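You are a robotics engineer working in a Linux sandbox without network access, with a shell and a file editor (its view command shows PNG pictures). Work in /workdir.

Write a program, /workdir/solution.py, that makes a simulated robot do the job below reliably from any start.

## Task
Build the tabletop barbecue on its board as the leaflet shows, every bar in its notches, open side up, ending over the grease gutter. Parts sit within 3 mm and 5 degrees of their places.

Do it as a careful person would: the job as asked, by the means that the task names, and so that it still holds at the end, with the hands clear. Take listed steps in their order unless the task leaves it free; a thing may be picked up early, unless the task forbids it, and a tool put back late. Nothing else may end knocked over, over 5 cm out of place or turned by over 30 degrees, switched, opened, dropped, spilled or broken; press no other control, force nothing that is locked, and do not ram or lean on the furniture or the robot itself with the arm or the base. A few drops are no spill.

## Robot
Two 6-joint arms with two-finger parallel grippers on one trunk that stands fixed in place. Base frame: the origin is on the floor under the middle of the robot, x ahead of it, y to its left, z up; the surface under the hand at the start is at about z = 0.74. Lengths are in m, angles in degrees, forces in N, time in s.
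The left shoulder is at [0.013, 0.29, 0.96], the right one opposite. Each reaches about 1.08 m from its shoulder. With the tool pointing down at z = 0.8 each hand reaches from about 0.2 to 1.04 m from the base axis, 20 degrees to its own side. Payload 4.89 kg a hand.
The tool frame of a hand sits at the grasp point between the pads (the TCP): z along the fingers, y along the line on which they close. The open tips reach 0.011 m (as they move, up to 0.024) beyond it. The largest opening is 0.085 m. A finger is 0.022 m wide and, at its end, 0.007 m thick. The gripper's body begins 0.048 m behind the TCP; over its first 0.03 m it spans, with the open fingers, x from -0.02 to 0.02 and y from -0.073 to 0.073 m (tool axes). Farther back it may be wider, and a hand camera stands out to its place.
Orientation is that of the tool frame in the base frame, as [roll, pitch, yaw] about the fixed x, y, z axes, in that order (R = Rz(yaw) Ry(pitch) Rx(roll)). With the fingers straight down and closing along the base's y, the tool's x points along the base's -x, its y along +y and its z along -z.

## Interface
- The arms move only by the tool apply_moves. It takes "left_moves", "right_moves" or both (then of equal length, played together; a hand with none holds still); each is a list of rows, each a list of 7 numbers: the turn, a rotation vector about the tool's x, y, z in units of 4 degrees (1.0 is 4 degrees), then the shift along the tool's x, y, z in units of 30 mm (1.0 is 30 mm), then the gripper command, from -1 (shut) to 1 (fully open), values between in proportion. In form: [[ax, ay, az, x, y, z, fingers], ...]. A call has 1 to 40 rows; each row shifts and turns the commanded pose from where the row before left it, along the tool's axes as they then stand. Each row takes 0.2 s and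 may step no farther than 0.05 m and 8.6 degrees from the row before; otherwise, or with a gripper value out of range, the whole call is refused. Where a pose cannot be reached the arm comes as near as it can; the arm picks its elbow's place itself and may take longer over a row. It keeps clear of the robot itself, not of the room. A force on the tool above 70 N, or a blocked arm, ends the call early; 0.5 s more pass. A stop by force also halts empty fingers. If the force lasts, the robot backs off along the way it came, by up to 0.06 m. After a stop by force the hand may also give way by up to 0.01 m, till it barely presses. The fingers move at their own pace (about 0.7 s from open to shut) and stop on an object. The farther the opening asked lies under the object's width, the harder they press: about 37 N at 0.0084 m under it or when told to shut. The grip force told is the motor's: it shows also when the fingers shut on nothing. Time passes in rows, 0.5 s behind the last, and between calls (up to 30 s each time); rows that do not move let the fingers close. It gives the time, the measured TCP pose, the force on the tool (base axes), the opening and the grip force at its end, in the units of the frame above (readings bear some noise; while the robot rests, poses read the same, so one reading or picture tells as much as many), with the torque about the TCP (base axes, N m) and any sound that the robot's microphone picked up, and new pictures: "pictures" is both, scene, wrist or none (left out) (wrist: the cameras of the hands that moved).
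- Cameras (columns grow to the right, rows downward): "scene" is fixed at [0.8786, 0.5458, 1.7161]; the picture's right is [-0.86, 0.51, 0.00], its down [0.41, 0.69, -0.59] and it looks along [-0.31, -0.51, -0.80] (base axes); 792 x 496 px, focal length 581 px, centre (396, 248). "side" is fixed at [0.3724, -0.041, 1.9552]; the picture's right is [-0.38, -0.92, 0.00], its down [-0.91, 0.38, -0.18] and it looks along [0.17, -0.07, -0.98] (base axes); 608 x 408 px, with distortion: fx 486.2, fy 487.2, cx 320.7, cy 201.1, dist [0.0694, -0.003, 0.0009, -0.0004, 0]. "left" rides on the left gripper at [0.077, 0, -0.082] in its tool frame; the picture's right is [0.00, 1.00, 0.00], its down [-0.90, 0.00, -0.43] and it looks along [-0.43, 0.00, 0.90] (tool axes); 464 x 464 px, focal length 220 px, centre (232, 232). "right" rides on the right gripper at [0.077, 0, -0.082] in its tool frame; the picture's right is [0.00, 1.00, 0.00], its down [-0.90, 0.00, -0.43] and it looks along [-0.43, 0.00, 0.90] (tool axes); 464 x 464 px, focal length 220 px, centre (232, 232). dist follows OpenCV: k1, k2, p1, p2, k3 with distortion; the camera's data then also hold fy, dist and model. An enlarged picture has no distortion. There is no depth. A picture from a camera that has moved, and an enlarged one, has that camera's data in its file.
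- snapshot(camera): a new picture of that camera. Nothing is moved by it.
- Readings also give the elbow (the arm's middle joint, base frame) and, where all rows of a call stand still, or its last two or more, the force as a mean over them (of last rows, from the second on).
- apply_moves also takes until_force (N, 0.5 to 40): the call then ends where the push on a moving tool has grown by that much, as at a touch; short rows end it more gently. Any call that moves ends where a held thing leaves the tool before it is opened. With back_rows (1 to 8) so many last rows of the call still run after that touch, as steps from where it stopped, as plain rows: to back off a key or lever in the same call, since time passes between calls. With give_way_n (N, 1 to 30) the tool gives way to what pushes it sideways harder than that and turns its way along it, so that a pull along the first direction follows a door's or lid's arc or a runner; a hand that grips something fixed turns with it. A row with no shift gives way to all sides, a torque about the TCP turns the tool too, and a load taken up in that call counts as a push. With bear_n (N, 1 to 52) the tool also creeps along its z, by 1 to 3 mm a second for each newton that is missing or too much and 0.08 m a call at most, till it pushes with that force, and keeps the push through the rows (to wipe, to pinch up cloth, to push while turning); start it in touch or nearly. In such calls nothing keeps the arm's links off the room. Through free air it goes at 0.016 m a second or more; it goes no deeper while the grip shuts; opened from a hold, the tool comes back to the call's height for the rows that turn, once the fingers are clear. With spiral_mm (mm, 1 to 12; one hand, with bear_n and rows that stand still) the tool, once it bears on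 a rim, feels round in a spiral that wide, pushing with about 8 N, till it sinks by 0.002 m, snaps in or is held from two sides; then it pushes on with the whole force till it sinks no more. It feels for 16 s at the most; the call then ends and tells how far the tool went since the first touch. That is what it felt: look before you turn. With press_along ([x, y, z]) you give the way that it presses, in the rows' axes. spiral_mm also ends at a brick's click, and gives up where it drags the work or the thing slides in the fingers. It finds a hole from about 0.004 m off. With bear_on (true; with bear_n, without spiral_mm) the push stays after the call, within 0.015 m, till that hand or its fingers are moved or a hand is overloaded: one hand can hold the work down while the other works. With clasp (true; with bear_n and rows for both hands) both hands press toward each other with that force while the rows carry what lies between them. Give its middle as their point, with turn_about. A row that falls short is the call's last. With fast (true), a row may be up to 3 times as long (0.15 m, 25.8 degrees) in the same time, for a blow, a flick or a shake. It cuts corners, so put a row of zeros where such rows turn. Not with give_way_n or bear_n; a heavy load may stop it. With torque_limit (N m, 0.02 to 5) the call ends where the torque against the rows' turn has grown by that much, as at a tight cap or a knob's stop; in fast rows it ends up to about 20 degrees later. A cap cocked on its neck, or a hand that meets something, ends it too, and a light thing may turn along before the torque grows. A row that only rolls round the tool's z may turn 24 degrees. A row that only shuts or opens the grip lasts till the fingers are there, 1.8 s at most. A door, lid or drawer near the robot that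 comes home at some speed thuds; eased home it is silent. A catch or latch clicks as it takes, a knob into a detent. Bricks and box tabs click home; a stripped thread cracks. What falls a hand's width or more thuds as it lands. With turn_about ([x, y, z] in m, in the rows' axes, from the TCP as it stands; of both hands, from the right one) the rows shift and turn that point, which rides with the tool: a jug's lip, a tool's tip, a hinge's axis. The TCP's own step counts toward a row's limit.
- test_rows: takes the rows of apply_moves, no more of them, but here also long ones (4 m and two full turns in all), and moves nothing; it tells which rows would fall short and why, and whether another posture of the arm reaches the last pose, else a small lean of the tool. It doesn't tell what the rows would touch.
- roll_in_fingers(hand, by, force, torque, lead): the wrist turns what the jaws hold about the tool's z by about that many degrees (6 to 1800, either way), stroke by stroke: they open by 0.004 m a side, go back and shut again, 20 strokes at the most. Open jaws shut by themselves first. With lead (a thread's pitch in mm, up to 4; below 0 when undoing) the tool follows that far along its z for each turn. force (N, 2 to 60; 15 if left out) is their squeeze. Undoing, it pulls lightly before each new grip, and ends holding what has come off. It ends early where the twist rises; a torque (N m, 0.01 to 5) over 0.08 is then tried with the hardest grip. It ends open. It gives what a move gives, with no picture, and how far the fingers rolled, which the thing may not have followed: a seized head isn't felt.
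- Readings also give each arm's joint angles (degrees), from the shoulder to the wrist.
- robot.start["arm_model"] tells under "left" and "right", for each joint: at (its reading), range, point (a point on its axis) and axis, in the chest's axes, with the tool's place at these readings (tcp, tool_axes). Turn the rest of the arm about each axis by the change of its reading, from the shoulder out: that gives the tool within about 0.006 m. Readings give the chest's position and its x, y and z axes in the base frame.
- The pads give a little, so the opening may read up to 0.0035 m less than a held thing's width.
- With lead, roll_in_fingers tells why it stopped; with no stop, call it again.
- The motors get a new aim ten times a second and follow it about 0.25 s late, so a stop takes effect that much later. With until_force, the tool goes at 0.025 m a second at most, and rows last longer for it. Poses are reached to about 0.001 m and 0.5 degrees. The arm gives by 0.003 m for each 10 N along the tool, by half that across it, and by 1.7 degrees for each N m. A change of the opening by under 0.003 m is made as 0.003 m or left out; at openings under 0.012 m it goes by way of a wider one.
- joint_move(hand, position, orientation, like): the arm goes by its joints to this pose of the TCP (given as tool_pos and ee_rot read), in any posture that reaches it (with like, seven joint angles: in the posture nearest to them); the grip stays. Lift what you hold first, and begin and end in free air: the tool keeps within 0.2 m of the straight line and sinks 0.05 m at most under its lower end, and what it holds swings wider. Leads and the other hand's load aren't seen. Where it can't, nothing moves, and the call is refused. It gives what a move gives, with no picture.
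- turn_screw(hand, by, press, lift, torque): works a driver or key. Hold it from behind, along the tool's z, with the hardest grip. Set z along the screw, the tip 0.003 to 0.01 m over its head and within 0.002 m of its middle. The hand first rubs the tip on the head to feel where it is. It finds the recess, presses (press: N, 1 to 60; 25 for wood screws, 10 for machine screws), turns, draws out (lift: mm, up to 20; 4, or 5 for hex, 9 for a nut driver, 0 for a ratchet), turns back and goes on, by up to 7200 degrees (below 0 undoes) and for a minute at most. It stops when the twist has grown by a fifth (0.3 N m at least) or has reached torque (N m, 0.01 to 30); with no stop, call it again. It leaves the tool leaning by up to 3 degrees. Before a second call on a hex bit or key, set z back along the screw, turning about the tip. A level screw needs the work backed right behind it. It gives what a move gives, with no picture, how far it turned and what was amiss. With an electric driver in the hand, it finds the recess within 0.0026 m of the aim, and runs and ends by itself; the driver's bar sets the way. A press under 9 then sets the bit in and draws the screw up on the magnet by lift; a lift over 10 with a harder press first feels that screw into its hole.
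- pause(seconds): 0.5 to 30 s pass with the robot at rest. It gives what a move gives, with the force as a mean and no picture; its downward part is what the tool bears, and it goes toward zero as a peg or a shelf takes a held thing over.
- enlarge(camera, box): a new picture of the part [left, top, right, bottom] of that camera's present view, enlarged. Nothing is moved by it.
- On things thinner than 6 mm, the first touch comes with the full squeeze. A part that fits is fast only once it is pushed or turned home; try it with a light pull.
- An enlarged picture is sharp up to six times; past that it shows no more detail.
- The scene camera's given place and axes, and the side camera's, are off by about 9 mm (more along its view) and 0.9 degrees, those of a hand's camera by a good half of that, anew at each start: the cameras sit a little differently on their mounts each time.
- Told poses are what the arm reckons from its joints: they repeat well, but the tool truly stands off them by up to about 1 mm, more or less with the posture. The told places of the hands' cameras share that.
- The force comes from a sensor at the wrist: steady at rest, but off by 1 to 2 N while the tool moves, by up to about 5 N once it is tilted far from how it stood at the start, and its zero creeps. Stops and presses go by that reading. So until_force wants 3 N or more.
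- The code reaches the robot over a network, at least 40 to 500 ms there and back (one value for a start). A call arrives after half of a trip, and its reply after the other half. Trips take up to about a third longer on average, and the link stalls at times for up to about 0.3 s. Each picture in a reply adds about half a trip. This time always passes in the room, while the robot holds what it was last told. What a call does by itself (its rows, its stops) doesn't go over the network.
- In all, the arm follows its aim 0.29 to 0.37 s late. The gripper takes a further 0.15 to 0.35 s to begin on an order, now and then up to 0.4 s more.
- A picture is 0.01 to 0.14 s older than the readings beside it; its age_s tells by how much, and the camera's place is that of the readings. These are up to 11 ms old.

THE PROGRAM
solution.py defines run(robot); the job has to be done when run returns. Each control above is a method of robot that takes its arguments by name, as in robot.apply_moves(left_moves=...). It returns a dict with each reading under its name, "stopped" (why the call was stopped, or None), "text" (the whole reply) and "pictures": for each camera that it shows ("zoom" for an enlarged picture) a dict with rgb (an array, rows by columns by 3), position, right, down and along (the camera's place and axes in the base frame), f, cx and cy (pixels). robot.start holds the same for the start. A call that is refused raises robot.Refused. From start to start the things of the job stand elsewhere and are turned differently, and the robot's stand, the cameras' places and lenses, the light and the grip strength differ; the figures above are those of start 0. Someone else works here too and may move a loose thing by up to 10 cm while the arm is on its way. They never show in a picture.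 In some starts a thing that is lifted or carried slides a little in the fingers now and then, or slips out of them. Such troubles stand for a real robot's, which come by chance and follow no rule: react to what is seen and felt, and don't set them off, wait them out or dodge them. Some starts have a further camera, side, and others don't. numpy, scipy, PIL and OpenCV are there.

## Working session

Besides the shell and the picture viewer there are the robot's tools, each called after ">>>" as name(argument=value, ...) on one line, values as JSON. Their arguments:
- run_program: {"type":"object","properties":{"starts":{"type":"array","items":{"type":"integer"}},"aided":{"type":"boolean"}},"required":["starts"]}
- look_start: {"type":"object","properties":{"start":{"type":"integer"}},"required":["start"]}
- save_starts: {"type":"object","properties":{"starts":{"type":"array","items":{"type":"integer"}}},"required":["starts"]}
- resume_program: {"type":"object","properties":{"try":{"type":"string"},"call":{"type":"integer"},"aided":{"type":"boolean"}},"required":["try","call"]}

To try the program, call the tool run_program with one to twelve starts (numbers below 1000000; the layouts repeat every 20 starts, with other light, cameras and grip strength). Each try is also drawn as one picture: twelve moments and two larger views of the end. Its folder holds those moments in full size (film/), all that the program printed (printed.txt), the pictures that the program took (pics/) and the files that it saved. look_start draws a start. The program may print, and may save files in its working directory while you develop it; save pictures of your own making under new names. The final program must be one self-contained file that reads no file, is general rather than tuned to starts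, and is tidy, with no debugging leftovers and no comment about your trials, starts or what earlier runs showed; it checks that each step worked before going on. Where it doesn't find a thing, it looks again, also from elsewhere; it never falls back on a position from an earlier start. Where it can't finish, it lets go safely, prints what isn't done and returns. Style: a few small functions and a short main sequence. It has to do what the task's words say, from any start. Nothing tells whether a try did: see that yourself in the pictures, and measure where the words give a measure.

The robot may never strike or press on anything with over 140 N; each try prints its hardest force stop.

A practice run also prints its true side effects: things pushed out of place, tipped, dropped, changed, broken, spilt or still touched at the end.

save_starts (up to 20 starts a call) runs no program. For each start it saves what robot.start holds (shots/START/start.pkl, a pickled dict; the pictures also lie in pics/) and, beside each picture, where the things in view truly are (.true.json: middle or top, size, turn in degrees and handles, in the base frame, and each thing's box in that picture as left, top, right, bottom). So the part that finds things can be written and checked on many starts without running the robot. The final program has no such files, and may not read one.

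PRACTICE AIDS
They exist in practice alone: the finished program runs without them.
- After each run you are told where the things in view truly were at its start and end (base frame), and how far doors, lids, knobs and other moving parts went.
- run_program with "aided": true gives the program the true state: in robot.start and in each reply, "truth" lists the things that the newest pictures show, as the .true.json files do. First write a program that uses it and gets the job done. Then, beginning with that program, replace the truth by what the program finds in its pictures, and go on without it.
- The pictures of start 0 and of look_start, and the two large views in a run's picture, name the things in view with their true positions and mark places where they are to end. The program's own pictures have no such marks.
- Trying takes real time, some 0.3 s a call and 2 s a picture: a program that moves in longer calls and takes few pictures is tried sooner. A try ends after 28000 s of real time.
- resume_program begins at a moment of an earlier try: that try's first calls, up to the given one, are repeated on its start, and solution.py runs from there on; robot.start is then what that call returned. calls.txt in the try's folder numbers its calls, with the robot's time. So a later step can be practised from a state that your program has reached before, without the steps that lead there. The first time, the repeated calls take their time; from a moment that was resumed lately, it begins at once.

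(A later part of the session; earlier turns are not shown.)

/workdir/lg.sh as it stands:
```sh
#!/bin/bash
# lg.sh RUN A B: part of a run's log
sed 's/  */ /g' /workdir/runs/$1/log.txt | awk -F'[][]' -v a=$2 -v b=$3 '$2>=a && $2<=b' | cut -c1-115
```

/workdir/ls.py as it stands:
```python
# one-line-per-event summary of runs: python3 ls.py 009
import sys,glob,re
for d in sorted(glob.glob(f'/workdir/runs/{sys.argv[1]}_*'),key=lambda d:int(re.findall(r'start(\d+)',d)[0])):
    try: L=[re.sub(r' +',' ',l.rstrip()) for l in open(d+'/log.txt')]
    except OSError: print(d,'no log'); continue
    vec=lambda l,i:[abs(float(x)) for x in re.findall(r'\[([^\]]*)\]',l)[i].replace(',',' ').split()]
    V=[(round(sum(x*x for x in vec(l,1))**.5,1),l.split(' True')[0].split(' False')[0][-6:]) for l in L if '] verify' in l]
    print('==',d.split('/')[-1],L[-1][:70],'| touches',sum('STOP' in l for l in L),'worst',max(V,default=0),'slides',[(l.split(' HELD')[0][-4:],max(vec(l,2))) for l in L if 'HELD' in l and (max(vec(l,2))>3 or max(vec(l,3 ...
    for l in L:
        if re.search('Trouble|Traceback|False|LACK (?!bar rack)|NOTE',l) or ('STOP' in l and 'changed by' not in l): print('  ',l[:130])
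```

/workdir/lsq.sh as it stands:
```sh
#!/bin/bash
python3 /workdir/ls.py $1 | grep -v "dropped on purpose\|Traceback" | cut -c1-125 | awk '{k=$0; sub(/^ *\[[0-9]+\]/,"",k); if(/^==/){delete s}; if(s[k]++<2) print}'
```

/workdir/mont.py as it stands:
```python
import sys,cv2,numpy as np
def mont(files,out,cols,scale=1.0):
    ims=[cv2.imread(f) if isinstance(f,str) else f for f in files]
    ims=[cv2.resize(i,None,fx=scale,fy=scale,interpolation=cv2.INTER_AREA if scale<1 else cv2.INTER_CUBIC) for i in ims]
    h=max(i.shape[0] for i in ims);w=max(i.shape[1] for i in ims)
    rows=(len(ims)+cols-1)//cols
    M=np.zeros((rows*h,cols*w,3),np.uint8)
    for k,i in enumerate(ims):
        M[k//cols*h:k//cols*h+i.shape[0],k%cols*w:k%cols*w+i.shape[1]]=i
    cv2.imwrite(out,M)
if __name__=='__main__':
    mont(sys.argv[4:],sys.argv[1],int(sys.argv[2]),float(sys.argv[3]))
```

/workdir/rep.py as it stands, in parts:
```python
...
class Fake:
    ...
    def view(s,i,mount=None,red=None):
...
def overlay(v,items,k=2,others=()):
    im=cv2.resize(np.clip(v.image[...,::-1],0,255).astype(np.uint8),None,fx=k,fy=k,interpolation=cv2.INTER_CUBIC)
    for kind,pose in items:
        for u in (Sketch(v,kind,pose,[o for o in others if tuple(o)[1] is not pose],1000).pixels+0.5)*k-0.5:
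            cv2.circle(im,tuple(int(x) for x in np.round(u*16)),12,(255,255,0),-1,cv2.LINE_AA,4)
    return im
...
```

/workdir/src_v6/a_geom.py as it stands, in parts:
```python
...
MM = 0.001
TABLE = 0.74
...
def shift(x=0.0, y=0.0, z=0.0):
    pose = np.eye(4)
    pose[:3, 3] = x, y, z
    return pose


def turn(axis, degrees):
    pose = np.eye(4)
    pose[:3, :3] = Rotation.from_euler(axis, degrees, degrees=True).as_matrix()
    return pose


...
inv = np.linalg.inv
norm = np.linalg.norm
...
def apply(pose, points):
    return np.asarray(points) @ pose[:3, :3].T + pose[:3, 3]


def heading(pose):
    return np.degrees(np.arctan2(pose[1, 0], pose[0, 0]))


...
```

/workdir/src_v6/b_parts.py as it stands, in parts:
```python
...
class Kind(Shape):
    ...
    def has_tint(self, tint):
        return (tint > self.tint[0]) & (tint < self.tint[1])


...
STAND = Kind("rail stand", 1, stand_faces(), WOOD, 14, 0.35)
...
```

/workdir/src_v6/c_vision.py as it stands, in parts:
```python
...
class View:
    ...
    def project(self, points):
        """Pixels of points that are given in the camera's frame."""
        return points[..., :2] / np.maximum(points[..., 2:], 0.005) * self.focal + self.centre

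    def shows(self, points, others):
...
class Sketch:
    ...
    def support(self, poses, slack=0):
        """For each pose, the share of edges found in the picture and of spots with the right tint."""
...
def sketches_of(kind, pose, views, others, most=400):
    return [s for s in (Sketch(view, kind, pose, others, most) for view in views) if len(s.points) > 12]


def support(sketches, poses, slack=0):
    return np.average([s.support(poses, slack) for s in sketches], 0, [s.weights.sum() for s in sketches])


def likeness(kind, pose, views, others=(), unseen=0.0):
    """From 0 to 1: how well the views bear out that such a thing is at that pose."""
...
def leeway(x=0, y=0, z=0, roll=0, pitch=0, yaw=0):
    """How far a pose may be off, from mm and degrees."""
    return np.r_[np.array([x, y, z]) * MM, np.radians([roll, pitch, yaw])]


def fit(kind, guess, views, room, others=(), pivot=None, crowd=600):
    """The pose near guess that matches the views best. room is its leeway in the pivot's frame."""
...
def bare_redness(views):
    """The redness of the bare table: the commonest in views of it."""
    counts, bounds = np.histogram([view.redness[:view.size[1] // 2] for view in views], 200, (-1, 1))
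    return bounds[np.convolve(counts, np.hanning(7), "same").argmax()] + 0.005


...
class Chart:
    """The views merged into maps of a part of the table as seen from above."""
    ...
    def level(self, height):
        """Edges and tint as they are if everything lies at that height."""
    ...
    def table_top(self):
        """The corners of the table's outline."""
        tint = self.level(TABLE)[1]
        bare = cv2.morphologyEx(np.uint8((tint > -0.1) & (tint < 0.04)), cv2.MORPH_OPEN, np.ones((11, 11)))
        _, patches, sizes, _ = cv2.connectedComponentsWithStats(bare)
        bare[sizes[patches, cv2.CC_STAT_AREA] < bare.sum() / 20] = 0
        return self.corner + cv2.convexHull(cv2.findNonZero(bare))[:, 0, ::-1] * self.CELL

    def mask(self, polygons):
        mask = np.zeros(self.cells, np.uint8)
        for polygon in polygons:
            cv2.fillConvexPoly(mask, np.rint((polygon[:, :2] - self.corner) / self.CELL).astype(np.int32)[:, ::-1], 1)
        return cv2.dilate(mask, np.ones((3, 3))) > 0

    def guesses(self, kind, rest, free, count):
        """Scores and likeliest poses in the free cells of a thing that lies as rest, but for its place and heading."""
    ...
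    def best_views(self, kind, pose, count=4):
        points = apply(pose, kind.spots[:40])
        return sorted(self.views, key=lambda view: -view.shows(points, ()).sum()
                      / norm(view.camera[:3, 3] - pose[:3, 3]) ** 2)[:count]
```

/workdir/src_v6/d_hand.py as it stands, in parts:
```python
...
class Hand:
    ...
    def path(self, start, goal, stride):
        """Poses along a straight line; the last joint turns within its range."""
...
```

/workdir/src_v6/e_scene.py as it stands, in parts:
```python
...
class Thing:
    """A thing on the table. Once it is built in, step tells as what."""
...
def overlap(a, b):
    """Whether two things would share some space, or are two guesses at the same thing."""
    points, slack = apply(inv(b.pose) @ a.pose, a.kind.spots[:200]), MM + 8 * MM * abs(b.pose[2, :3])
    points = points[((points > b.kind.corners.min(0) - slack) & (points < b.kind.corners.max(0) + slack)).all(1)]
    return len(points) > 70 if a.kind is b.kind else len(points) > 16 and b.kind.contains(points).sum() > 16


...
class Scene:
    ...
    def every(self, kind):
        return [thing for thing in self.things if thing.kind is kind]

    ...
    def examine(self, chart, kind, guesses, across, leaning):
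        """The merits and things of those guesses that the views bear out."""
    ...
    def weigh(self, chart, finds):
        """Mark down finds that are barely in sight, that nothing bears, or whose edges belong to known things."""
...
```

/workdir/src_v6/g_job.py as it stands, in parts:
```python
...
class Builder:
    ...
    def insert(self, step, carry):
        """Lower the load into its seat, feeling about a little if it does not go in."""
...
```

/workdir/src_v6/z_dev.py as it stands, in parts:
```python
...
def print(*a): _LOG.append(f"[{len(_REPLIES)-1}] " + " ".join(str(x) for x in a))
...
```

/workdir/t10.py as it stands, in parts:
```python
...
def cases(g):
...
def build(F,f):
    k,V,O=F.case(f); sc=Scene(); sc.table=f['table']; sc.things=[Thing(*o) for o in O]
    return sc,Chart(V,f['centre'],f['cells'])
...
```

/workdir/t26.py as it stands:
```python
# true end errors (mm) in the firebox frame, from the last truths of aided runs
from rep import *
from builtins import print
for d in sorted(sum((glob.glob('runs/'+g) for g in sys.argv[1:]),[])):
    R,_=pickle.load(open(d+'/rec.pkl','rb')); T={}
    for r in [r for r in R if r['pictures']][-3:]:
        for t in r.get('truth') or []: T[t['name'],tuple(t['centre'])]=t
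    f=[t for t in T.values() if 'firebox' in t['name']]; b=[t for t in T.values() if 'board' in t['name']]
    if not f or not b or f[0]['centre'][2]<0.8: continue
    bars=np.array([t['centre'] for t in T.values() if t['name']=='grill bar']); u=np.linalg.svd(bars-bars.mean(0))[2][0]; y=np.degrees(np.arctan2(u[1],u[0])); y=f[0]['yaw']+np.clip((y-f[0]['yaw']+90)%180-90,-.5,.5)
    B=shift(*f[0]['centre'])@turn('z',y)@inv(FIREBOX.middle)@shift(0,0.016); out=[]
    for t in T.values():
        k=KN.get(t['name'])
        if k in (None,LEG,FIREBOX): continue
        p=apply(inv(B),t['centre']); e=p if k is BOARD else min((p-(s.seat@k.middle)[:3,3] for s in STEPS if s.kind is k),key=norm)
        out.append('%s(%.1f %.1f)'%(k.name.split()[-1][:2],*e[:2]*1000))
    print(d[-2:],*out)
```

>>> run_program(starts=[43,60,62,63,64,65,66,67,68,69,70,71], aided=true)

```text
start 43: the program ran to its end; ended at 930 s after 303 calls; force stops 0; side effects: none; picture: runs/017_start43/film.png
truly, at the start (base frame, m): grill board middle [0.641, -0.11, 0.752], turned -99.0 degrees; grill leg middle [0.832, 0.281, 0.781], turned -72.0 degrees; grill leg middle [0.846, 0.236, 0.781], turned -72.0 degrees; grill leg middle [0.861, 0.19, 0.781], turned -72.0 degrees; grill leg middle [0.876, 0.144, 0.781], turned -72.0 degrees; black firebox middle [0.613, 0.238, 0.769], turned -175.0 degrees; coal grate middle [0.865, -0.1, 0.759], turned -90.0 degrees; notched rail middle [0.701, -0.592, 0.769], turned 30.0 degrees; notched rail middle [0.723, -0.63, 0.769], turned 30.0 degrees; grill bar middle [0.727, -0.311, 0.76], turned -89.0 degrees; grill bar middle [0.728, -0.347, 0.76], turned -89.0 degrees; grill bar middle [0.728, -0.383, 0.76], turned -89.0 degrees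; grill bar middle [0.728, -0.419, 0.76], turned -89.0 degrees; grill bar middle [0.729, -0.455, 0.76], turned -89.0 degrees; grill bar middle [0.729, -0.491, 0.76], turned -89.0 degrees; copper grease gutter middle [0.885, -0.431, 0.75], turned -73.0 degrees
truly, at the end (base frame, m): grill board middle [0.641, -0.11, 0.752], turned -99.0 degrees; grill leg middle [0.602, 0.024, 0.785], turned -98.0 degrees; grill leg middle [0.721, 0.005, 0.785], turned -39.0 degrees; grill leg middle [0.562, -0.225, 0.785], turned -98.0 degrees; grill leg middle [0.681, -0.244, 0.785], turned -105.0 degrees; black firebox middle [0.657, -0.112, 0.835], turned 81.0 degrees; coal grate middle [0.641, -0.109, 0.829], turned -99.0 degrees; notched rail middle [0.693, -0.118, 0.857], turned 81.0 degrees; notched rail middle [0.59, -0.102, 0.861], turned 81.0 degrees; grill bar middle [0.635, -0.201, 0.877], turned -99.0 degrees; grill bar middle [0.64, -0.164, 0.877], turned -100.0 degrees; grill bar middle [0.646, -0.13, 0.877], turned -99.0 degrees; grill bar middle [0.652, -0.093, 0.877], turned -100.0 degrees; grill bar middle [0.658, -0.059, 0.877], turned -99.0 degrees; grill bar middle [0.663, -0.022, 0.877], turned -100.0 degrees; copper grease gutter middle [0.736, -0.125, 0.842], turned 81.0 degrees
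[303] The barbecue is built. 304 cpu 151

start 60: the program ran to its end; ended at 978 s after 294 calls; force stops 0; side effects: none; picture: runs/017_start60/film.png
truly, at the start (base frame, m): grill board middle [0.499, -0.048, 0.752], turned -82.0 degrees; grill leg middle [0.748, 0.29, 0.781], turned -73.0 degrees; grill leg middle [0.762, 0.244, 0.781], turned -73.0 degrees; grill leg middle [0.776, 0.198, 0.781], turned -73.0 degrees; grill leg middle [0.79, 0.152, 0.781], turned -73.0 degrees; black firebox middle [0.529, 0.32, 0.769], turned -70.0 degrees; coal grate middle [0.761, -0.03, 0.759], turned -95.0 degrees; notched rail middle [0.621, -0.547, 0.769], turned -25.0 degrees; notched rail middle [0.602, -0.587, 0.769], turned -25.0 degrees; grill bar middle [0.625, -0.271, 0.76], turned -92.0 degrees; grill bar middle [0.624, -0.307, 0.76], turned -92.0 degrees; grill bar middle [0.623, -0.343, 0.76], turned -92.0 degrees; grill bar middle [0.622, -0.379, 0.76], turned -92.0 degrees; grill bar middle [0.621, -0.415, 0.76], turned -92.0 degrees; grill bar middle [0.62, -0.451, 0.76], turned -92.0 degrees; copper grease gutter middle [0.827, -0.418, 0.75], turned 126.0 degrees
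truly, at the end (base frame, m): grill board middle [0.499, -0.048, 0.752], turned -82.0 degrees; grill leg middle [0.422, 0.068, 0.785], turned -81.0 degrees; grill leg middle [0.54, 0.085, 0.785], turned -82.0 degrees; grill leg middle [0.457, -0.181, 0.785], turned -111.0 degrees; grill leg middle [0.576, -0.165, 0.785], turned -111.0 degrees; black firebox middle [0.484, -0.05, 0.835], turned -82.0 degrees; coal grate middle [0.5, -0.048, 0.829], turned -82.0 degrees; notched rail middle [0.448, -0.055, 0.857], turned 98.0 degrees; notched rail middle [0.551, -0.041, 0.861], turned 98.0 degrees; grill bar middle [0.478, 0.041, 0.877], turned -82.0 degrees; grill bar middle [0.483, 0.005, 0.877], turned -82.0 degrees; grill bar middle [0.489, -0.03, 0.877], turned -82.0 degrees; grill bar middle [0.494, -0.066, 0.877], turned -83.0 degrees; grill bar middle [0.499, -0.103, 0.877], turned -82.0 degrees; grill bar middle [0.505, -0.138, 0.877], turned -82.0 degrees; copper grease gutter middle [0.405, -0.061, 0.842], turned -82.0 degrees
[294] The barbecue is built. 295 cpu 149

start 62: the program ran to its end; ended at 969 s after 295 calls; force stops 0; side effects: none; picture: runs/017_start62/film.png
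truly, at the start (base frame, m): grill board middle [0.558, 0.009, 0.752], turned -89.0 degrees; grill leg middle [0.795, 0.344, 0.781], turned -106.0 degrees; grill leg middle [0.781, 0.298, 0.781], turned -106.0 degrees; grill leg middle [0.768, 0.252, 0.781], turned -106.0 degrees; grill leg middle [0.754, 0.206, 0.781], turned -106.0 degrees; black firebox middle [0.529, 0.347, 0.769], turned -97.0 degrees; coal grate middle [0.765, 0.0, 0.759], turned -90.0 degrees; notched rail middle [0.691, -0.463, 0.769], turned -1.0 degrees; notched rail middle [0.69, -0.507, 0.769], turned -1.0 degrees; grill bar middle [0.604, -0.203, 0.76], turned -99.0 degrees; grill bar middle [0.598, -0.238, 0.76], turned -99.0 degrees; grill bar middle [0.593, -0.274, 0.76], turned -99.0 degrees; grill bar middle [0.588, -0.309, 0.76], turned -99.0 degrees; grill bar middle [0.582, -0.345, 0.76], turned -99.0 degrees; grill bar middle [0.627, -0.593, 0.748], turned -63.0 degrees; copper grease gutter middle [0.841, -0.268, 0.75], turned 21.0 degrees
truly, at the end (base frame, m): grill board middle [0.558, 0.009, 0.752], turned -89.0 degrees; grill leg middle [0.496, 0.134, 0.785], turned -149.0 degrees; grill leg middle [0.616, 0.136, 0.785], turned -149.0 degrees; grill leg middle [0.501, -0.118, 0.785], turned -150.0 degrees; grill leg middle [0.621, -0.115, 0.785], turned -88.0 degrees; black firebox middle [0.574, 0.01, 0.835], turned 91.0 degrees; coal grate middle [0.559, 0.009, 0.829], turned -89.0 degrees; notched rail middle [0.61, 0.01, 0.857], turned 91.0 degrees; notched rail middle [0.507, 0.008, 0.861], turned 91.0 degrees; grill bar middle [0.569, -0.081, 0.877], turned -89.0 degrees; grill bar middle [0.568, -0.045, 0.877], turned -89.0 degrees; grill bar middle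 [0.567, -0.009, 0.877], turned -89.0 degrees; grill bar middle [0.566, 0.028, 0.877], turned -89.0 degrees; grill bar middle [0.565, 0.063, 0.877], turned -89.0 degrees; grill bar middle [0.565, 0.099, 0.877], turned -89.0 degrees; copper grease gutter middle [0.655, 0.011, 0.842], turned 91.0 degrees
[295] The barbecue is built. 296 cpu 148

start 63: the program ran to its end; ended at 1058 s after 308 calls; force stops 0; side effects: none; picture: runs/017_start63/film.png
truly, at the start (base frame, m): grill board middle [0.641, -0.11, 0.752], turned -99.0 degrees; grill leg middle [0.832, 0.281, 0.781], turned -72.0 degrees; grill leg middle [0.847, 0.236, 0.781], turned -72.0 degrees; grill leg middle [0.861, 0.19, 0.781], turned -72.0 degrees; grill leg middle [0.876, 0.144, 0.781], turned -72.0 degrees; black firebox middle [0.613, 0.238, 0.769], turned -175.0 degrees; coal grate middle [0.865, -0.1, 0.759], turned -90.0 degrees; notched rail middle [0.701, -0.592, 0.769], turned 30.0 degrees; notched rail middle [0.723, -0.63, 0.769], turned 30.0 degrees; grill bar middle [0.727, -0.311, 0.76], turned -89.0 degrees; grill bar middle [0.728, -0.347, 0.76], turned -89.0 degrees; grill bar middle [0.728, -0.383, 0.76], turned -89.0 degrees; grill bar middle [0.728, -0.419, 0.76], turned -89.0 degrees; grill bar middle [0.729, -0.455, 0.76], turned -89.0 degrees; grill bar middle [0.729, -0.491, 0.76], turned -89.0 degrees; copper grease gutter middle [0.885, -0.431, 0.75], turned -73.0 degrees
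truly, at the end (base frame, m): grill board middle [0.641, -0.11, 0.752], turned -99.0 degrees; grill leg middle [0.602, 0.023, 0.785], turned -99.0 degrees; grill leg middle [0.72, 0.004, 0.785], turned -68.0 degrees; grill leg middle [0.562, -0.225, 0.785], turned -69.0 degrees; grill leg middle [0.681, -0.244, 0.785], turned -99.0 degrees; black firebox middle [0.657, -0.113, 0.835], turned 81.0 degrees; coal grate middle [0.641, -0.112, 0.829], turned -99.0 degrees; notched rail middle [0.693, -0.12, 0.857], turned 81.0 degrees; notched rail middle [0.59, -0.103, 0.861], turned 81.0 degrees; grill bar middle [0.635, -0.201, 0.877], turned -99.0 degrees; grill bar middle [0.641, -0.167, 0.877], turned -99.0 degrees; grill bar middle [0.646, -0.13, 0.877], turned -99.0 degrees; grill bar middle [0.652, -0.095, 0.877], turned -99.0 degrees; grill bar middle [0.657, -0.06, 0.877], turned -99.0 degrees; grill bar middle [0.664, -0.024, 0.877], turned -99.0 degrees; copper grease gutter middle [0.737, -0.126, 0.842], turned 81.0 degrees
[308] The barbecue is built. 309 cpu 143

start 64: the program ran to its end; ended at 1108 s after 339 calls; force stops 0; side effects: none; picture: runs/017_start64/film.png
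truly, at the start (base frame, m): grill board middle [0.499, 0.01, 0.752], turned 175.0 degrees; grill leg middle [0.798, 0.359, 0.781], turned -95.0 degrees; grill leg middle [0.793, 0.311, 0.781], turned -95.0 degrees; grill leg middle [0.789, 0.263, 0.781], turned -95.0 degrees; grill leg middle [0.784, 0.215, 0.781], turned -95.0 degrees; black firebox middle [0.554, 0.281, 0.769], turned -170.0 degrees; coal grate middle [0.76, 0.008, 0.759], turned -88.0 degrees; notched rail middle [0.575, -0.518, 0.769], turned 31.0 degrees; notched rail middle [0.597, -0.556, 0.769], turned 31.0 degrees; grill bar middle [0.649, -0.195, 0.76], turned -92.0 degrees; grill bar middle [0.648, -0.231, 0.76], turned -92.0 degrees; grill bar middle [0.5, -0.238, 0.748], turned -165.0 degrees; grill bar middle [0.645, -0.303, 0.76], turned -92.0 degrees; grill bar middle [0.644, -0.339, 0.76], turned -92.0 degrees; grill bar middle [0.642, -0.375, 0.76], turned -92.0 degrees; copper grease gutter middle [0.817, -0.301, 0.75], turned -84.0 degrees
truly, at the end (base frame, m): grill board middle [0.499, 0.01, 0.752], turned 175.0 degrees; grill leg middle [0.368, -0.038, 0.785], turned -125.0 degrees; grill leg middle [0.379, 0.081, 0.785], turned -155.0 degrees; grill leg middle [0.619, -0.062, 0.785], turned -156.0 degrees; grill leg middle [0.63, 0.057, 0.785], turned -95.0 degrees; black firebox middle [0.502, 0.024, 0.835], turned 175.0 degrees; coal grate middle [0.501, 0.008, 0.829], turned 175.0 degrees; notched rail middle [0.505, 0.061, 0.857], turned -5.0 degrees; notched rail middle [0.496, -0.043, 0.861], turned -5.0 degrees; grill bar middle [0.591, 0.009, 0.877], turned -5.0 degrees; grill bar middle [0.555, 0.011, 0.877], turned -5.0 degrees; grill bar middle [0.519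, 0.015, 0.877], turned -5.0 degrees; grill bar middle [0.484, 0.019, 0.877], turned -5.0 degrees; grill bar middle [0.447, 0.021, 0.877], turned -5.0 degrees; grill bar middle [0.412, 0.027, 0.877], turned -6.0 degrees; copper grease gutter middle [0.508, 0.105, 0.842], turned 175.0 degrees
[339] The barbecue is built. 340 cpu 211

start 65: the program ran to its end; ended at 918 s after 300 calls; force stops 0; side effects: none; picture: runs/017_start65/film.png
truly, at the start (base frame, m): grill board middle [0.503, 0.088, 0.752], turned -87.0 degrees; grill leg middle [0.787, 0.394, 0.781], turned -79.0 degrees; grill leg middle [0.796, 0.347, 0.781], turned -79.0 degrees; grill leg middle [0.806, 0.3, 0.781], turned -79.0 degrees; grill leg middle [0.815, 0.253, 0.781], turned -79.0 degrees; black firebox middle [0.598, 0.472, 0.769], turned -93.0 degrees; coal grate middle [0.746, 0.051, 0.759], turned -87.0 degrees; notched rail middle [0.548, -0.395, 0.769], turned 7.0 degrees; notched rail middle [0.553, -0.438, 0.769], turned 7.0 degrees; grill bar middle [0.611, -0.116, 0.76], turned -93.0 degrees; grill bar middle [0.609, -0.152, 0.76], turned -93.0 degrees; grill bar middle [0.607, -0.188, 0.76], turned -93.0 degrees; grill bar middle [0.605, -0.224, 0.76], turned -93.0 degrees; grill bar middle [0.603, -0.26, 0.76], turned -93.0 degrees; grill bar middle [0.601, -0.296, 0.76], turned -93.0 degrees; copper grease gutter middle [0.786, -0.197, 0.75], turned -98.0 degrees
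truly, at the end (base frame, m): grill board middle [0.503, 0.088, 0.752], turned -87.0 degrees; grill leg middle [0.437, 0.211, 0.785], turned -88.0 degrees; grill leg middle [0.556, 0.216, 0.785], turned -57.0 degrees; grill leg middle [0.449, -0.041, 0.785], turned -87.0 degrees; grill leg middle [0.569, -0.035, 0.785], turned -87.0 degrees; black firebox middle [0.518, 0.089, 0.835], turned 93.0 degrees; coal grate middle [0.502, 0.088, 0.829], turned -87.0 degrees; notched rail middle [0.554, 0.091, 0.857], turned 93.0 degrees; notched rail middle [0.451, 0.085, 0.861], turned 93.0 degrees; grill bar middle [0.514, -0.002, 0.877], turned -87.0 degrees; grill bar middle [0.514, 0.034, 0.877], turned -87.0 degrees; grill bar middle [0.511, 0.07, 0.877], turned -87.0 degrees; grill bar middle [0.509, 0.106, 0.877], turned -87.0 degrees; grill bar middle [0.507, 0.142, 0.877], turned -87.0 degrees; grill bar middle [0.505, 0.178, 0.877], turned -87.0 degrees; copper grease gutter middle [0.598, 0.093, 0.842], turned -87.0 degrees
[300] The barbecue is built. 301 cpu 152

start 66: the program ran to its end; ended at 940 s after 308 calls; force stops 0; side effects: none; picture: runs/017_start66/film.png
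truly, at the start (base frame, m): grill board middle [0.573, 0.139, 0.752], turned -93.0 degrees; grill leg middle [0.861, 0.49, 0.781], turned -68.0 degrees; grill leg middle [0.879, 0.445, 0.781], turned -68.0 degrees; grill leg middle [0.897, 0.4, 0.781], turned -68.0 degrees; grill leg middle [0.915, 0.356, 0.781], turned -68.0 degrees; black firebox middle [0.627, 0.484, 0.769], turned -8.0 degrees; coal grate middle [0.787, 0.116, 0.759], turned -92.0 degrees; notched rail middle [0.562, -0.376, 0.769], turned -13.0 degrees; notched rail middle [0.552, -0.419, 0.769], turned -13.0 degrees; grill bar middle [0.667, -0.116, 0.76], turned -55.0 degrees; grill bar middle [0.688, -0.145, 0.76], turned -55.0 degrees; grill bar middle [0.709, -0.175, 0.76], turned -55.0 degrees; grill bar middle [0.73, -0.204, 0.76], turned -55.0 degrees; grill bar middle [0.751, -0.234, 0.76], turned -55.0 degrees; grill bar middle [0.771, -0.263, 0.76], turned -55.0 degrees; copper grease gutter middle [0.947, -0.258, 0.75], turned 107.0 degrees
truly, at the end (base frame, m): grill board middle [0.573, 0.139, 0.752], turned -93.0 degrees; grill leg middle [0.52, 0.268, 0.785], turned -92.0 degrees; grill leg middle [0.639, 0.261, 0.785], turned -128.0 degrees; grill leg middle [0.507, 0.016, 0.785], turned -93.0 degrees; grill leg middle [0.626, 0.01, 0.785], turned -92.0 degrees; black firebox middle [0.558, 0.139, 0.835], turned -93.0 degrees; coal grate middle [0.573, 0.139, 0.829], turned -93.0 degrees; notched rail middle [0.521, 0.141, 0.857], turned 87.0 degrees; notched rail middle [0.625, 0.135, 0.861], turned 87.0 degrees; grill bar middle [0.57, 0.228, 0.877], turned -93.0 degrees; grill bar middle [0.569, 0.192, 0.877], turned -93.0 degrees; grill bar middle [0.566, 0.157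, 0.877], turned -93.0 degrees; grill bar middle [0.564, 0.121, 0.877], turned -93.0 degrees; grill bar middle [0.562, 0.085, 0.877], turned -93.0 degrees; grill bar middle [0.56, 0.049, 0.877], turned -94.0 degrees; copper grease gutter middle [0.478, 0.144, 0.842], turned 87.0 degrees
[308] The barbecue is built. 309 cpu 141

start 67: the program ran to its end; ended at 926 s after 299 calls; force stops 0; side effects: none; picture: runs/017_start67/film.png
truly, at the start (base frame, m): grill board middle [0.538, 0.086, 0.752], turned -12.0 degrees; grill leg middle [0.763, 0.432, 0.781], turned -87.0 degrees; grill leg middle [0.766, 0.384, 0.781], turned -87.0 degrees; grill leg middle [0.768, 0.337, 0.781], turned -87.0 degrees; grill leg middle [0.771, 0.289, 0.781], turned -87.0 degrees; black firebox middle [0.557, 0.425, 0.769], turned -169.0 degrees; coal grate middle [0.814, 0.058, 0.759], turned -92.0 degrees; notched rail middle [0.658, -0.427, 0.769], turned 12.0 degrees; notched rail middle [0.667, -0.47, 0.769], turned 12.0 degrees; grill bar middle [0.719, -0.165, 0.76], turned -85.0 degrees; grill bar middle [0.736, -0.104, 0.748], turned 93.0 degrees; grill bar middle [0.725, -0.237, 0.76], turned -85.0 degrees; grill bar middle [0.729, -0.273, 0.76], turned -85.0 degrees; grill bar middle [0.732, -0.308, 0.76], turned -85.0 degrees; grill bar middle [0.556, -0.248, 0.748], turned -9.0 degrees; copper grease gutter middle [0.896, -0.319, 0.75], turned -98.0 degrees
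truly, at the end (base frame, m): grill board middle [0.538, 0.086, 0.752], turned -12.0 degrees; grill leg middle [0.402, 0.054, 0.785], turned -132.0 degrees; grill leg middle [0.428, 0.171, 0.785], turned -132.0 degrees; grill leg middle [0.648, 0.0, 0.785], turned -133.0 degrees; grill leg middle [0.674, 0.117, 0.785], turned -72.0 degrees; black firebox middle [0.54, 0.1, 0.835], turned 168.0 degrees; coal grate middle [0.538, 0.085, 0.829], turned -12.0 degrees; notched rail middle [0.549, 0.136, 0.857], turned -12.0 degrees; notched rail middle [0.527, 0.034, 0.861], turned -12.0 degrees; grill bar middle [0.592, 0.082, 0.877], turned -12.0 degrees; grill bar middle [0.627, 0.074, 0.877], turned 168.0 degrees; grill bar middle [0.521, 0.094, 0.877], turned -12.0 degrees; grill bar middle [0.486, 0.104, 0.877], turned -12.0 degrees; grill bar middle [0.451, 0.111, 0.877], turned -12.0 degrees; grill bar middle [0.557, 0.089, 0.877], turned -12.0 degrees; copper grease gutter middle [0.558, 0.179, 0.842], turned 168.0 degrees
[299] The barbecue is built. 300 cpu 150

start 68: the program ran to its end; ended at 942 s after 295 calls; force stops 0; side effects: none; picture: runs/017_start68/film.png
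truly, at the start (base frame, m): grill board middle [0.449, 0.054, 0.752], turned 5.0 degrees; grill leg middle [0.794, 0.431, 0.781], turned -81.0 degrees; grill leg middle [0.801, 0.384, 0.781], turned -81.0 degrees; grill leg middle [0.809, 0.336, 0.781], turned -81.0 degrees; grill leg middle [0.816, 0.289, 0.781], turned -81.0 degrees; black firebox middle [0.572, 0.376, 0.769], turned 143.0 degrees; coal grate middle [0.727, 0.008, 0.759], turned -94.0 degrees; notched rail middle [0.61, -0.435, 0.769], turned 13.0 degrees; notched rail middle [0.62, -0.478, 0.769], turned 13.0 degrees; grill bar middle [0.631, -0.15, 0.76], turned -94.0 degrees; grill bar middle [0.629, -0.186, 0.76], turned -94.0 degrees; grill bar middle [0.579, -0.578, 0.748], turned 76.0 degrees; grill bar middle [0.625, -0.258, 0.76], turned -94.0 degrees; grill bar middle [0.623, -0.293, 0.76], turned -94.0 degrees; grill bar middle [0.62, -0.329, 0.76], turned -94.0 degrees; copper grease gutter middle [0.893, -0.355, 0.75], turned -106.0 degrees
truly, at the end (base frame, m): grill board middle [0.449, 0.054, 0.752], turned 5.0 degrees; grill leg middle [0.57, 0.124, 0.785], turned -115.0 degrees; grill leg middle [0.58, 0.005, 0.785], turned -85.0 degrees; grill leg middle [0.319, 0.103, 0.785], turned -85.0 degrees; grill leg middle [0.329, -0.016, 0.785], turned -115.0 degrees; black firebox middle [0.448, 0.069, 0.835], turned -175.0 degrees; coal grate middle [0.449, 0.053, 0.829], turned -175.0 degrees; notched rail middle [0.445, 0.105, 0.857], turned 5.0 degrees; notched rail middle [0.454, 0.002, 0.861], turned 5.0 degrees; grill bar middle [0.539, 0.069, 0.877], turned 6.0 degrees; grill bar middle [0.502, 0.066, 0.877], turned 6.0 degrees; grill bar middle [0.359, 0.053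, 0.877], turned -175.0 degrees; grill bar middle [0.467, 0.062, 0.877], turned 6.0 degrees; grill bar middle [0.431, 0.06, 0.877], turned 6.0 degrees; grill bar middle [0.395, 0.056, 0.877], turned 6.0 degrees; copper grease gutter middle [0.442, 0.149, 0.842], turned -175.0 degrees
[295] The barbecue is built. 296 cpu 146

start 69: the program ran to its end; ended at 2269 s after 534 calls; force stops 0; side effects: none; picture: runs/017_start69/film.png
truly, at the start (base frame, m): grill board middle [0.499, 0.05, 0.752], turned -102.0 degrees; grill leg middle [0.693, 0.512, 0.781], turned -86.0 degrees; grill leg middle [0.696, 0.464, 0.781], turned -86.0 degrees; grill leg middle [0.699, 0.416, 0.781], turned -86.0 degrees; grill leg middle [0.702, 0.368, 0.781], turned -86.0 degrees; black firebox middle [0.53, 0.418, 0.769], turned -87.0 degrees; coal grate middle [0.749, 0.073, 0.759], turned -84.0 degrees; notched rail middle [0.63, -0.413, 0.769], turned 0.0 degrees; notched rail middle [0.63, -0.457, 0.769], turned 0.0 degrees; grill bar middle [0.631, -0.17, 0.76], turned -93.0 degrees; grill bar middle [0.629, -0.206, 0.76], turned -93.0 degrees; grill bar middle [0.502, -0.291, 0.748], turned 178.0 degrees; grill bar middle [0.625, -0.278, 0.76], turned -93.0 degrees; grill bar middle [0.623, -0.314, 0.76], turned -93.0 degrees; grill bar middle [0.609, -0.524, 0.748], turned -77.0 degrees; copper grease gutter middle [0.85, -0.298, 0.75], turned -126.0 degrees
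truly, at the end (base frame, m): grill board middle [0.499, 0.05, 0.752], turned -102.0 degrees; grill leg middle [0.467, 0.186, 0.785], turned -132.0 degrees; grill leg middle [0.584, 0.16, 0.785], turned -133.0 degrees; grill leg middle [0.413, -0.06, 0.785], turned -163.0 degrees; grill leg middle [0.53, -0.085, 0.785], turned -163.0 degrees; black firebox middle [0.483, 0.053, 0.835], turned -103.0 degrees; coal grate middle [0.498, 0.051, 0.829], turned -103.0 degrees; notched rail middle [0.448, 0.062, 0.857], turned 77.0 degrees; notched rail middle [0.549, 0.039, 0.861], turned 77.0 degrees; grill bar middle [0.509, 0.141, 0.877], turned -103.0 degrees; grill bar middle [0.502, 0.106, 0.877], turned -103.0 degrees; grill bar middle [0.494, 0.07, 0.877], turned 78.0 degrees; grill bar middle [0.486, 0.035, 0.877], turned -103.0 degrees; grill bar middle [0.478, 0.0, 0.877], turned -103.0 degrees; grill bar middle [0.609, -0.524, 0.748], turned -77.0 degrees; copper grease gutter middle [0.404, 0.073, 0.842], turned -102.0 degrees
[534] Not done: grill bar 535 cpu 1394

start 70: the program ran to its end; ended at 1019 s after 298 calls; force stops 0; side effects: none; picture: runs/017_start70/film.png
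truly, at the start (base frame, m): grill board middle [0.561, 0.114, 0.752], turned -115.0 degrees; grill leg middle [0.954, 0.445, 0.781], turned -104.0 degrees; grill leg middle [0.942, 0.399, 0.781], turned -104.0 degrees; grill leg middle [0.93, 0.352, 0.781], turned -104.0 degrees; grill leg middle [0.919, 0.306, 0.781], turned -104.0 degrees; black firebox middle [0.701, 0.535, 0.769], turned -70.0 degrees; coal grate middle [0.836, 0.144, 0.759], turned -92.0 degrees; notched rail middle [0.766, -0.425, 0.769], turned 3.0 degrees; notched rail middle [0.768, -0.469, 0.769], turned 3.0 degrees; grill bar middle [0.77, -0.113, 0.76], turned -95.0 degrees; grill bar middle [0.767, -0.149, 0.76], turned -95.0 degrees; grill bar middle [0.764, -0.185, 0.76], turned -95.0 degrees; grill bar middle [0.761, -0.221, 0.76], turned -95.0 degrees; grill bar middle [0.758, -0.257, 0.76], turned -95.0 degrees; grill bar middle [0.604, -0.233, 0.748], turned 174.0 degrees; copper grease gutter middle [0.9, -0.274, 0.75], turned 95.0 degrees
truly, at the end (base frame, m): grill board middle [0.561, 0.114, 0.752], turned -115.0 degrees; grill leg middle [0.56, 0.254, 0.785], turned -115.0 degrees; grill leg middle [0.668, 0.203, 0.785], turned -119.0 degrees; grill leg middle [0.454, 0.025, 0.785], turned -175.0 degrees; grill leg middle [0.562, -0.025, 0.785], turned -175.0 degrees; black firebox middle [0.547, 0.12, 0.835], turned -115.0 degrees; coal grate middle [0.561, 0.114, 0.829], turned -115.0 degrees; notched rail middle [0.513, 0.137, 0.857], turned 65.0 degrees; notched rail middle [0.608, 0.093, 0.861], turned 65.0 degrees; grill bar middle [0.591, 0.199, 0.877], turned -115.0 degrees; grill bar middle [0.577, 0.167, 0.877], turned -115.0 degrees; grill bar middle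 [0.546, 0.102, 0.877], turned -115.0 degrees; grill bar middle [0.53, 0.069, 0.877], turned -115.0 degrees; grill bar middle [0.515, 0.036, 0.877], turned -115.0 degrees; grill bar middle [0.562, 0.135, 0.877], turned 65.0 degrees; copper grease gutter middle [0.474, 0.156, 0.842], turned 65.0 degrees
[298] The barbecue is built. 299 cpu 145

start 71: the program ran to its end; ended at 923 s after 294 calls; force stops 0; side effects: none; picture: runs/017_start71/film.png
truly, at the start (base frame, m): grill board middle [0.65, -0.05, 0.752], turned -90.0 degrees; grill leg middle [0.87, 0.246, 0.781], turned -84.0 degrees; grill leg middle [0.875, 0.199, 0.781], turned -84.0 degrees; grill leg middle [0.88, 0.151, 0.781], turned -84.0 degrees; grill leg middle [0.885, 0.103, 0.781], turned -84.0 degrees; black firebox middle [0.702, 0.336, 0.769], turned 80.0 degrees; coal grate middle [0.86, -0.073, 0.759], turned -85.0 degrees; notched rail middle [0.747, -0.54, 0.769], turned 5.0 degrees; notched rail middle [0.751, -0.584, 0.769], turned 5.0 degrees; grill bar middle [0.728, -0.241, 0.76], turned -89.0 degrees; grill bar middle [0.729, -0.277, 0.76], turned -89.0 degrees; grill bar middle [0.59, -0.314, 0.748], turned -174.0 degrees; grill bar middle [0.731, -0.349, 0.76], turned -89.0 degrees; grill bar middle [0.732, -0.385, 0.76], turned -89.0 degrees; grill bar middle [0.733, -0.421, 0.76], turned -89.0 degrees; copper grease gutter middle [0.978, -0.344, 0.75], turned -28.0 degrees
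truly, at the end (base frame, m): grill board middle [0.65, -0.05, 0.752], turned -90.0 degrees; grill leg middle [0.59, 0.076, 0.785], turned -120.0 degrees; grill leg middle [0.71, 0.076, 0.785], turned -89.0 degrees; grill leg middle [0.59, -0.176, 0.785], turned -90.0 degrees; grill leg middle [0.71, -0.177, 0.785], turned -90.0 degrees; black firebox middle [0.666, -0.051, 0.835], turned 90.0 degrees; coal grate middle [0.65, -0.051, 0.829], turned -90.0 degrees; notched rail middle [0.703, -0.051, 0.857], turned 90.0 degrees; notched rail middle [0.599, -0.051, 0.861], turned 90.0 degrees; grill bar middle [0.659, -0.141, 0.877], turned -90.0 degrees; grill bar middle [0.659, -0.105, 0.877], turned -90.0 degrees; grill bar middle [0.659, -0.07, 0.877], turned -90.0 degrees; grill bar middle [0.659, -0.034, 0.877], turned -90.0 degrees; grill bar middle [0.658, 0.003, 0.877], turned -90.0 degrees; grill bar middle [0.658, 0.039, 0.877], turned -90.0 degrees; copper grease gutter middle [0.747, -0.051, 0.842], turned 90.0 degrees
[294] The barbecue is built. 295 cpu 153
```

```bash
cd /workdir; ./lsq.sh 017 | cut -c1-115 | head -60; python3 t26.py '017_*' | python3 -c "
import sys,re
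for l in sys.stdin:
    v=[(round((float(a)**2+float(b)**2)**.5,1),n,a,b) for n,a,b in re.findall(r'(\w\w)\((\S+) (\S+)\)',l)]
    print(l[:2],sorted(v)[-2:])"
```

```text
== 017_start43 [303] The barbecue is built. | touches 15 worst (2.1, 'fy leg') slides [(' leg', 0.5), (' leg', 1.2)
== 017_start60 [294] The barbecue is built. | touches 12 worst (1.8, 'fy leg') slides [(' leg', 2.4)]
== 017_start62 [295] The barbecue is built. | touches 14 worst (1.3, ' grate') slides []
== 017_start63 [308] The barbecue is built. | touches 15 worst (1.9, 'll bar') slides []
   [129] fit coal grate False [0.77, 0.14] [0. 0. 0.] [ 0. 0. -0.]
   [129] Trouble: the coal grate is not where it was
== 017_start64 [339] The barbecue is built. | touches 17 worst (1.5, 'irebox') slides []
   [25] LACK leaflet 1
   [296] fit grill bar HELD False [0.74, 0.2] [-0. -0. 0.] [ 0. -0. -0.]
   [296] Trouble: the grill bar does not sit in the fingers as it should
   [309] fit grill bar HELD False [0.73, 0.22] [-0. 0. 0.] [-0. 0. 0.]
   [309] Trouble: the grill bar does not sit in the fingers as it should
== 017_start65 [300] The barbecue is built. | touches 16 worst (2.5, 'll bar') slides []
== 017_start66 [308] The barbecue is built. | touches 15 worst (1.1, 'gutter') slides [('rail', 4.5)]
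   [124] fit coal grate False [0.73, 0.09] [0. 0. 0.] [0. 0. 0.]
   [124] Trouble: the coal grate is not where it was
== 017_start67 [299] The barbecue is built. | touches 15 worst (2.4, 'll bar') slides []
== 017_start68 [295] The barbecue is built. | touches 15 worst (1.3, 'll bar') slides [(' leg', 0.9), ('ebox', 5.9)
== 017_start69 [534] Not done: grill bar | touches 14 worst (2.6, 'll bar') slides []
   [274] fit grill bar False [0.0, 0.0] [0. 0. 0.] [-0. -0. 0.]
   [274] Trouble: the grill bar is not where it was
   [281] LACK grill bar 1
   [299] LACK grill bar 1
   [299] Trouble: no grill bar is to be had
   [317] Trouble: no grill bar is to be had
== 017_start70 [298] The barbecue is built. | touches 15 worst (1.8, 'll bar') slides [('tter', 4.3)]
== 017_start71 [294] The barbecue is built. | touches 15 worst (1.1, 'irebox') slides []
43 [(1.5, 'ba', '-1.5', '-0.3'), (1.5, 'ba', '-1.5', '0.3')]
60 [(1.1, 'gu', '-0.8', '0.7'), (1.1, 'ra', '1.0', '-0.4')]
62 [(1.2, 'ba', '-0.8', '-0.9'), (1.2, 'gr', '-0.6', '-1.0')]
63 [(1.8, 'ba', '-1.7', '0.7'), (2.0, 'ba', '-1.9', '-0.5')]
64 [(2.1, 'ba', '-0.1', '-2.1'), (2.4, 'bo', '1.6', '-1.8')]
65 [(1.1, 'ba', '-0.7', '-0.8'), (1.4, 'ba', '-0.7', '1.2')]
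66 [(1.3, 'bo', '-0.9', '-1.0'), (1.3, 'gr', '-0.9', '-1.0')]
67 [(2.1, 'ba', '-0.6', '2.0'), (2.1, 'bo', '-0.9', '-1.9')]
68 [(1.0, 'bo', '0.3', '-1.0'), (1.1, 'gu', '-1.1', '0.3')]
69 [(2.6, 'gu', '-2.4', '-1.0'), (506.7, 'ba', '446.1', '240.2')]
70 [(2.1, 'ba', '-2.0', '-0.5'), (2.2, 'ra', '-0.9', '-2.0')]
71 [(1.2, 'ba', '-1.0', '-0.6'), (1.3, 'ba', '-1.0', '-0.8')]
```

```bash
cd /workdir && ./lg.sh 017_start69 0 30 | grep "found\|LACK" | grep -v " leg "; ./lg.sh 017_start69 274 540 | grep "found\|LACK\|NOTE" | uniq -c -f1 | head -12; cat > /tmp/q.py <<'EOF'
import sys; sys.path.insert(0,'/workdir')
from t10 import *
for run,F,f,k,miss in cases('017_start69'):
    if max(f['calls']) not in (299,317): continue
    sc,ch=build(F,f); t=miss[0]; p=shift(*t['centre'])@turn('z',t['yaw']+90)@inv(k.middle); V=ch.best_views(k,p); p=fit(k,p,V,leeway(2,2,yaw=1),sc.things)
    print([(round(float(likeness(k,p,[v],sc.things)),2),round(v.shows(apply(p,k.spots[:60]),sc.things).mean(),2)) for v in V],support(sketches_of(k,p,V,sc.things),p[None],1).ravel())
    print([i for i,g in enumerate(sc.guesses(ch,k,False)) if norm(g[:2,3]-p[:2,3])<.02],[i for i,g in enumerate(sc.guesses(ch,k,True)) if norm(g[:2,3]-p[:2,3])<.02],[m for m,t in sc.weigh(ch,sc.examine(ch,k,[p],7,True))],[o.kind.name for o in sc.things if overlap(Thing(k,p),o)])
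ims=[]
for v in V:
    u,w=np.clip(v.project(apply(inv(v.camera),p[:3,3])).astype(int),90,374); ims.append(overlay(v,[(k,p),tuple(sc.every(STAND)[0])],2,sc.things)[2*w-180:2*w+180,2*u-180:2*u+180])
cv2.imwrite('v/a.png',np.hstack(ims))
EOF
python3 /tmp/q.py | sed 's/np.float64//g'
```

```text
[25] found leaflet [0.865 0.099 0.871] -1 0 0.76
[25] found firebox [0.544 0.419 0.769] -87 0 0.76
[25] found coal grate [0.748 0.074 0.759] 96 0 0.66
[25] found rail stand [ 0.63 -0.435 0.753] 0 0 0.45
[25] found notched rail [ 0.63 -0.413 0.769] 0 0 0.5
[25] found notched rail [ 0.63 -0.457 0.769] 0 0 0.49
[25] found grease gutter [ 0.85 -0.297 0.75 ] 55 0 0.76
[25] found bar rack [ 0.626 -0.261 0.749] 177 0 0.44
[25] found grill bar [ 0.623 -0.313 0.76 ] 177 0 0.66
[25] found grill bar [ 0.629 -0.205 0.76 ] 177 0 0.6
[25] found grill bar [ 0.625 -0.277 0.76 ] 177 0 0.57
[25] found grill bar [ 0.631 -0.169 0.76 ] 177 0 0.56
[25] found grill bar [ 0.502 -0.29 0.748] 88 0 0.76
[25] found grill bar [0.624 0.451 0.756] 93 15 0.56
[25] found grill bar [ 0.623 -0.313 0.76 ] 177 0 0.66
[25] found grill bar [ 0.629 -0.205 0.76 ] 177 0 0.6
[25] found grill bar [ 0.625 -0.277 0.76 ] 177 0 0.57
[25] found grill bar [ 0.631 -0.169 0.76 ] 177 0 0.56
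[25] found grill bar [ 0.502 -0.29 0.748] 88 0 0.76
[25] found grill bar [0.624 0.451 0.756] 93 15 0.56
     15 [281] LACK grill bar 1
[(0.66, (1.0)), (0.73, (1.0)), (0.68, (1.0)), (0.9, (0.28))] [0.70564244 0.97976593]
[] [] [(0.9073780990712911)] []
[(0.7, (1.0)), (0.67, (1.0)), (0.68, (1.0)), (0.64, (1.0))] [0.67659727 0.98091102]
[] [] [(0.8372826661405812)] []
```

View /workdir/v/a.png

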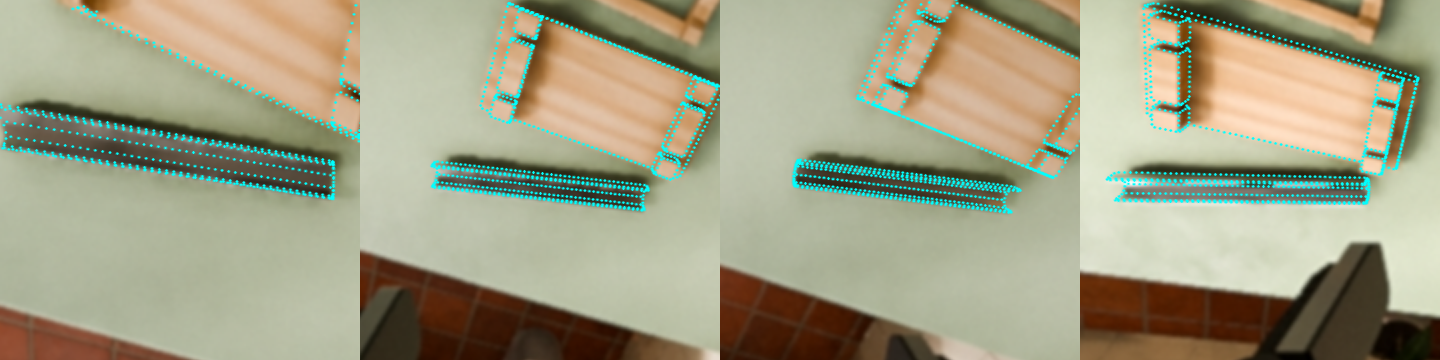

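```bash
cd /workdir && cat > /tmp/q.py <<'EOF'
import sys; sys.path.insert(0,'/workdir')
from rep import *
from builtins import print
ims=[]
for run in '017_start69','017_start64','015_start46':
    F=Fake(run); C=[i for i,r in enumerate(F.R) if r['pictures'] and i][:16]; V=[F.view(c) for c in C]; ch=Chart(V); T=ch.table_top(); print(T.min(0),T.max(0),V[0].hand.table_redness,V[-1].hand.table_redness,[round(float(bare_redness([v])),2) for v in V])
    im=cv2.applyColorMap(np.uint8(np.clip((ch.level(TABLE)[1]+0.2)/0.4,0,1)*255),cv2.COLORMAP_JET)
    cv2.polylines(im,[np.int32((T-ch.corner)/ch.CELL)[:,::-1].copy()],True,(255,255,255),2); ims.append(cv2.resize(im[::-1,::-1],None,fx=.7,fy=.7))
cv2.imwrite('v/a.png',np.hstack(ims))
EOF
python3 /tmp/q.py
```

```text
[ 0.29  -0.645] [1.0725 0.745 ] -0.12499999 -0.065 [-0.11, -0.11, -0.12, -0.12, -0.11, -0.11, -0.11, -0.11, -0.04, -0.04, -0.02, -0.07, -0.06, -0.07, -0.07, -0.07]
[ 0.2875 -0.6975] [1.075 0.695] 0.015 -0.055 [0.01, 0.01, 0.01, 0.01, 0.01, 0.01, 0.01, 0.01, -0.05, -0.05, -0.05, -0.05, -0.05, -0.05, -0.06, -0.05]
[ 0.29   -0.5975] [1.125  0.7975] -0.035 -0.074999996 [-0.02, -0.05, -0.04, -0.05, -0.02, -0.02, -0.05, -0.02, -0.07, -0.1, -0.07, -0.1, -0.06, -0.07, -0.11, -0.07]
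```

View /workdir/v/a.png

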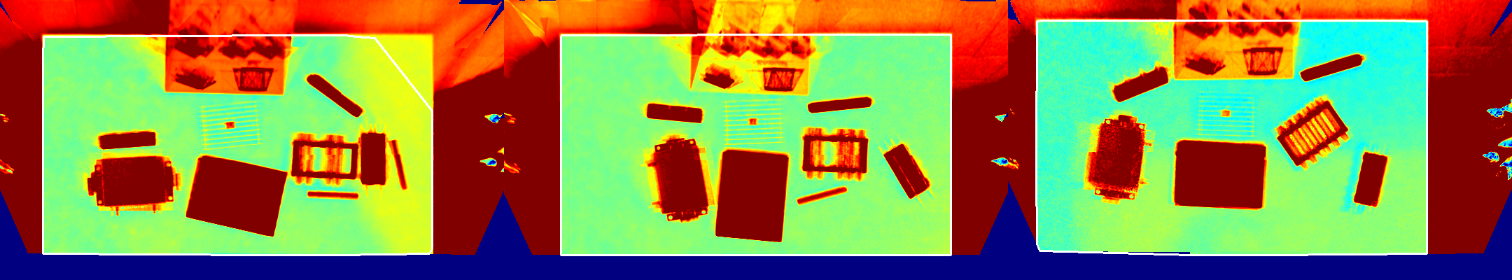

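```bash
cd /workdir && cat > /tmp/q.py <<'EOF'
import sys; sys.path.insert(0,'/workdir')
from t10 import *
for run,F,f,k,miss in cases('017_start69'):
    if max(f['calls']) not in (299,): continue
    sc,ch=build(F,f); print(sc.table.min(0),sc.table.max(0),len(sc.table))
    faces = np.vstack([apply(pose, known.triangles) for known, pose in sc.things])
    free=ch.mask([sc.table])&~ch.mask(faces[faces[..., 2].max(1) > TABLE + 8 * MM])
    print([(round(float(s),2),*(p[:2,3]*100).round().tolist(),round(heading(p))) for s,p in ch.guesses(k,shift(z=TABLE),free,12)])
    e,t=ch.level(TABLE+k.level)
    a=np.dstack([free*90,np.clip(abs(e),0,1)*255,k.has_tint(t)*160]).astype(np.uint8)
    cv2.imwrite('v/a.png',cv2.resize(a[::-1,::-1],None,fx=1.5,fy=1.5))
EOF
python3 /tmp/q.py
```

```text
[ 0.29  -0.505] [1.0725 0.745 ] 15
[(0.59, 52.0, 22.0, 168), (0.56, 106.0, 60.0, 90), (0.56, 107.0, 51.0, 93), (0.55, 54.0, 21.0, 168), (0.55, 106.0, 56.0, 90), (0.55, 106.0, 58.0, 90), (0.53, 108.0, -21.0, 90), (0.52, 106.0, 64.0, 90), (0.52, 107.0, 48.0, 93), (0.52, 108.0, -28.0, 90), (0.52, 85.0, 4.0, 90), (0.51, 85.0, 6.0, 90)]
```

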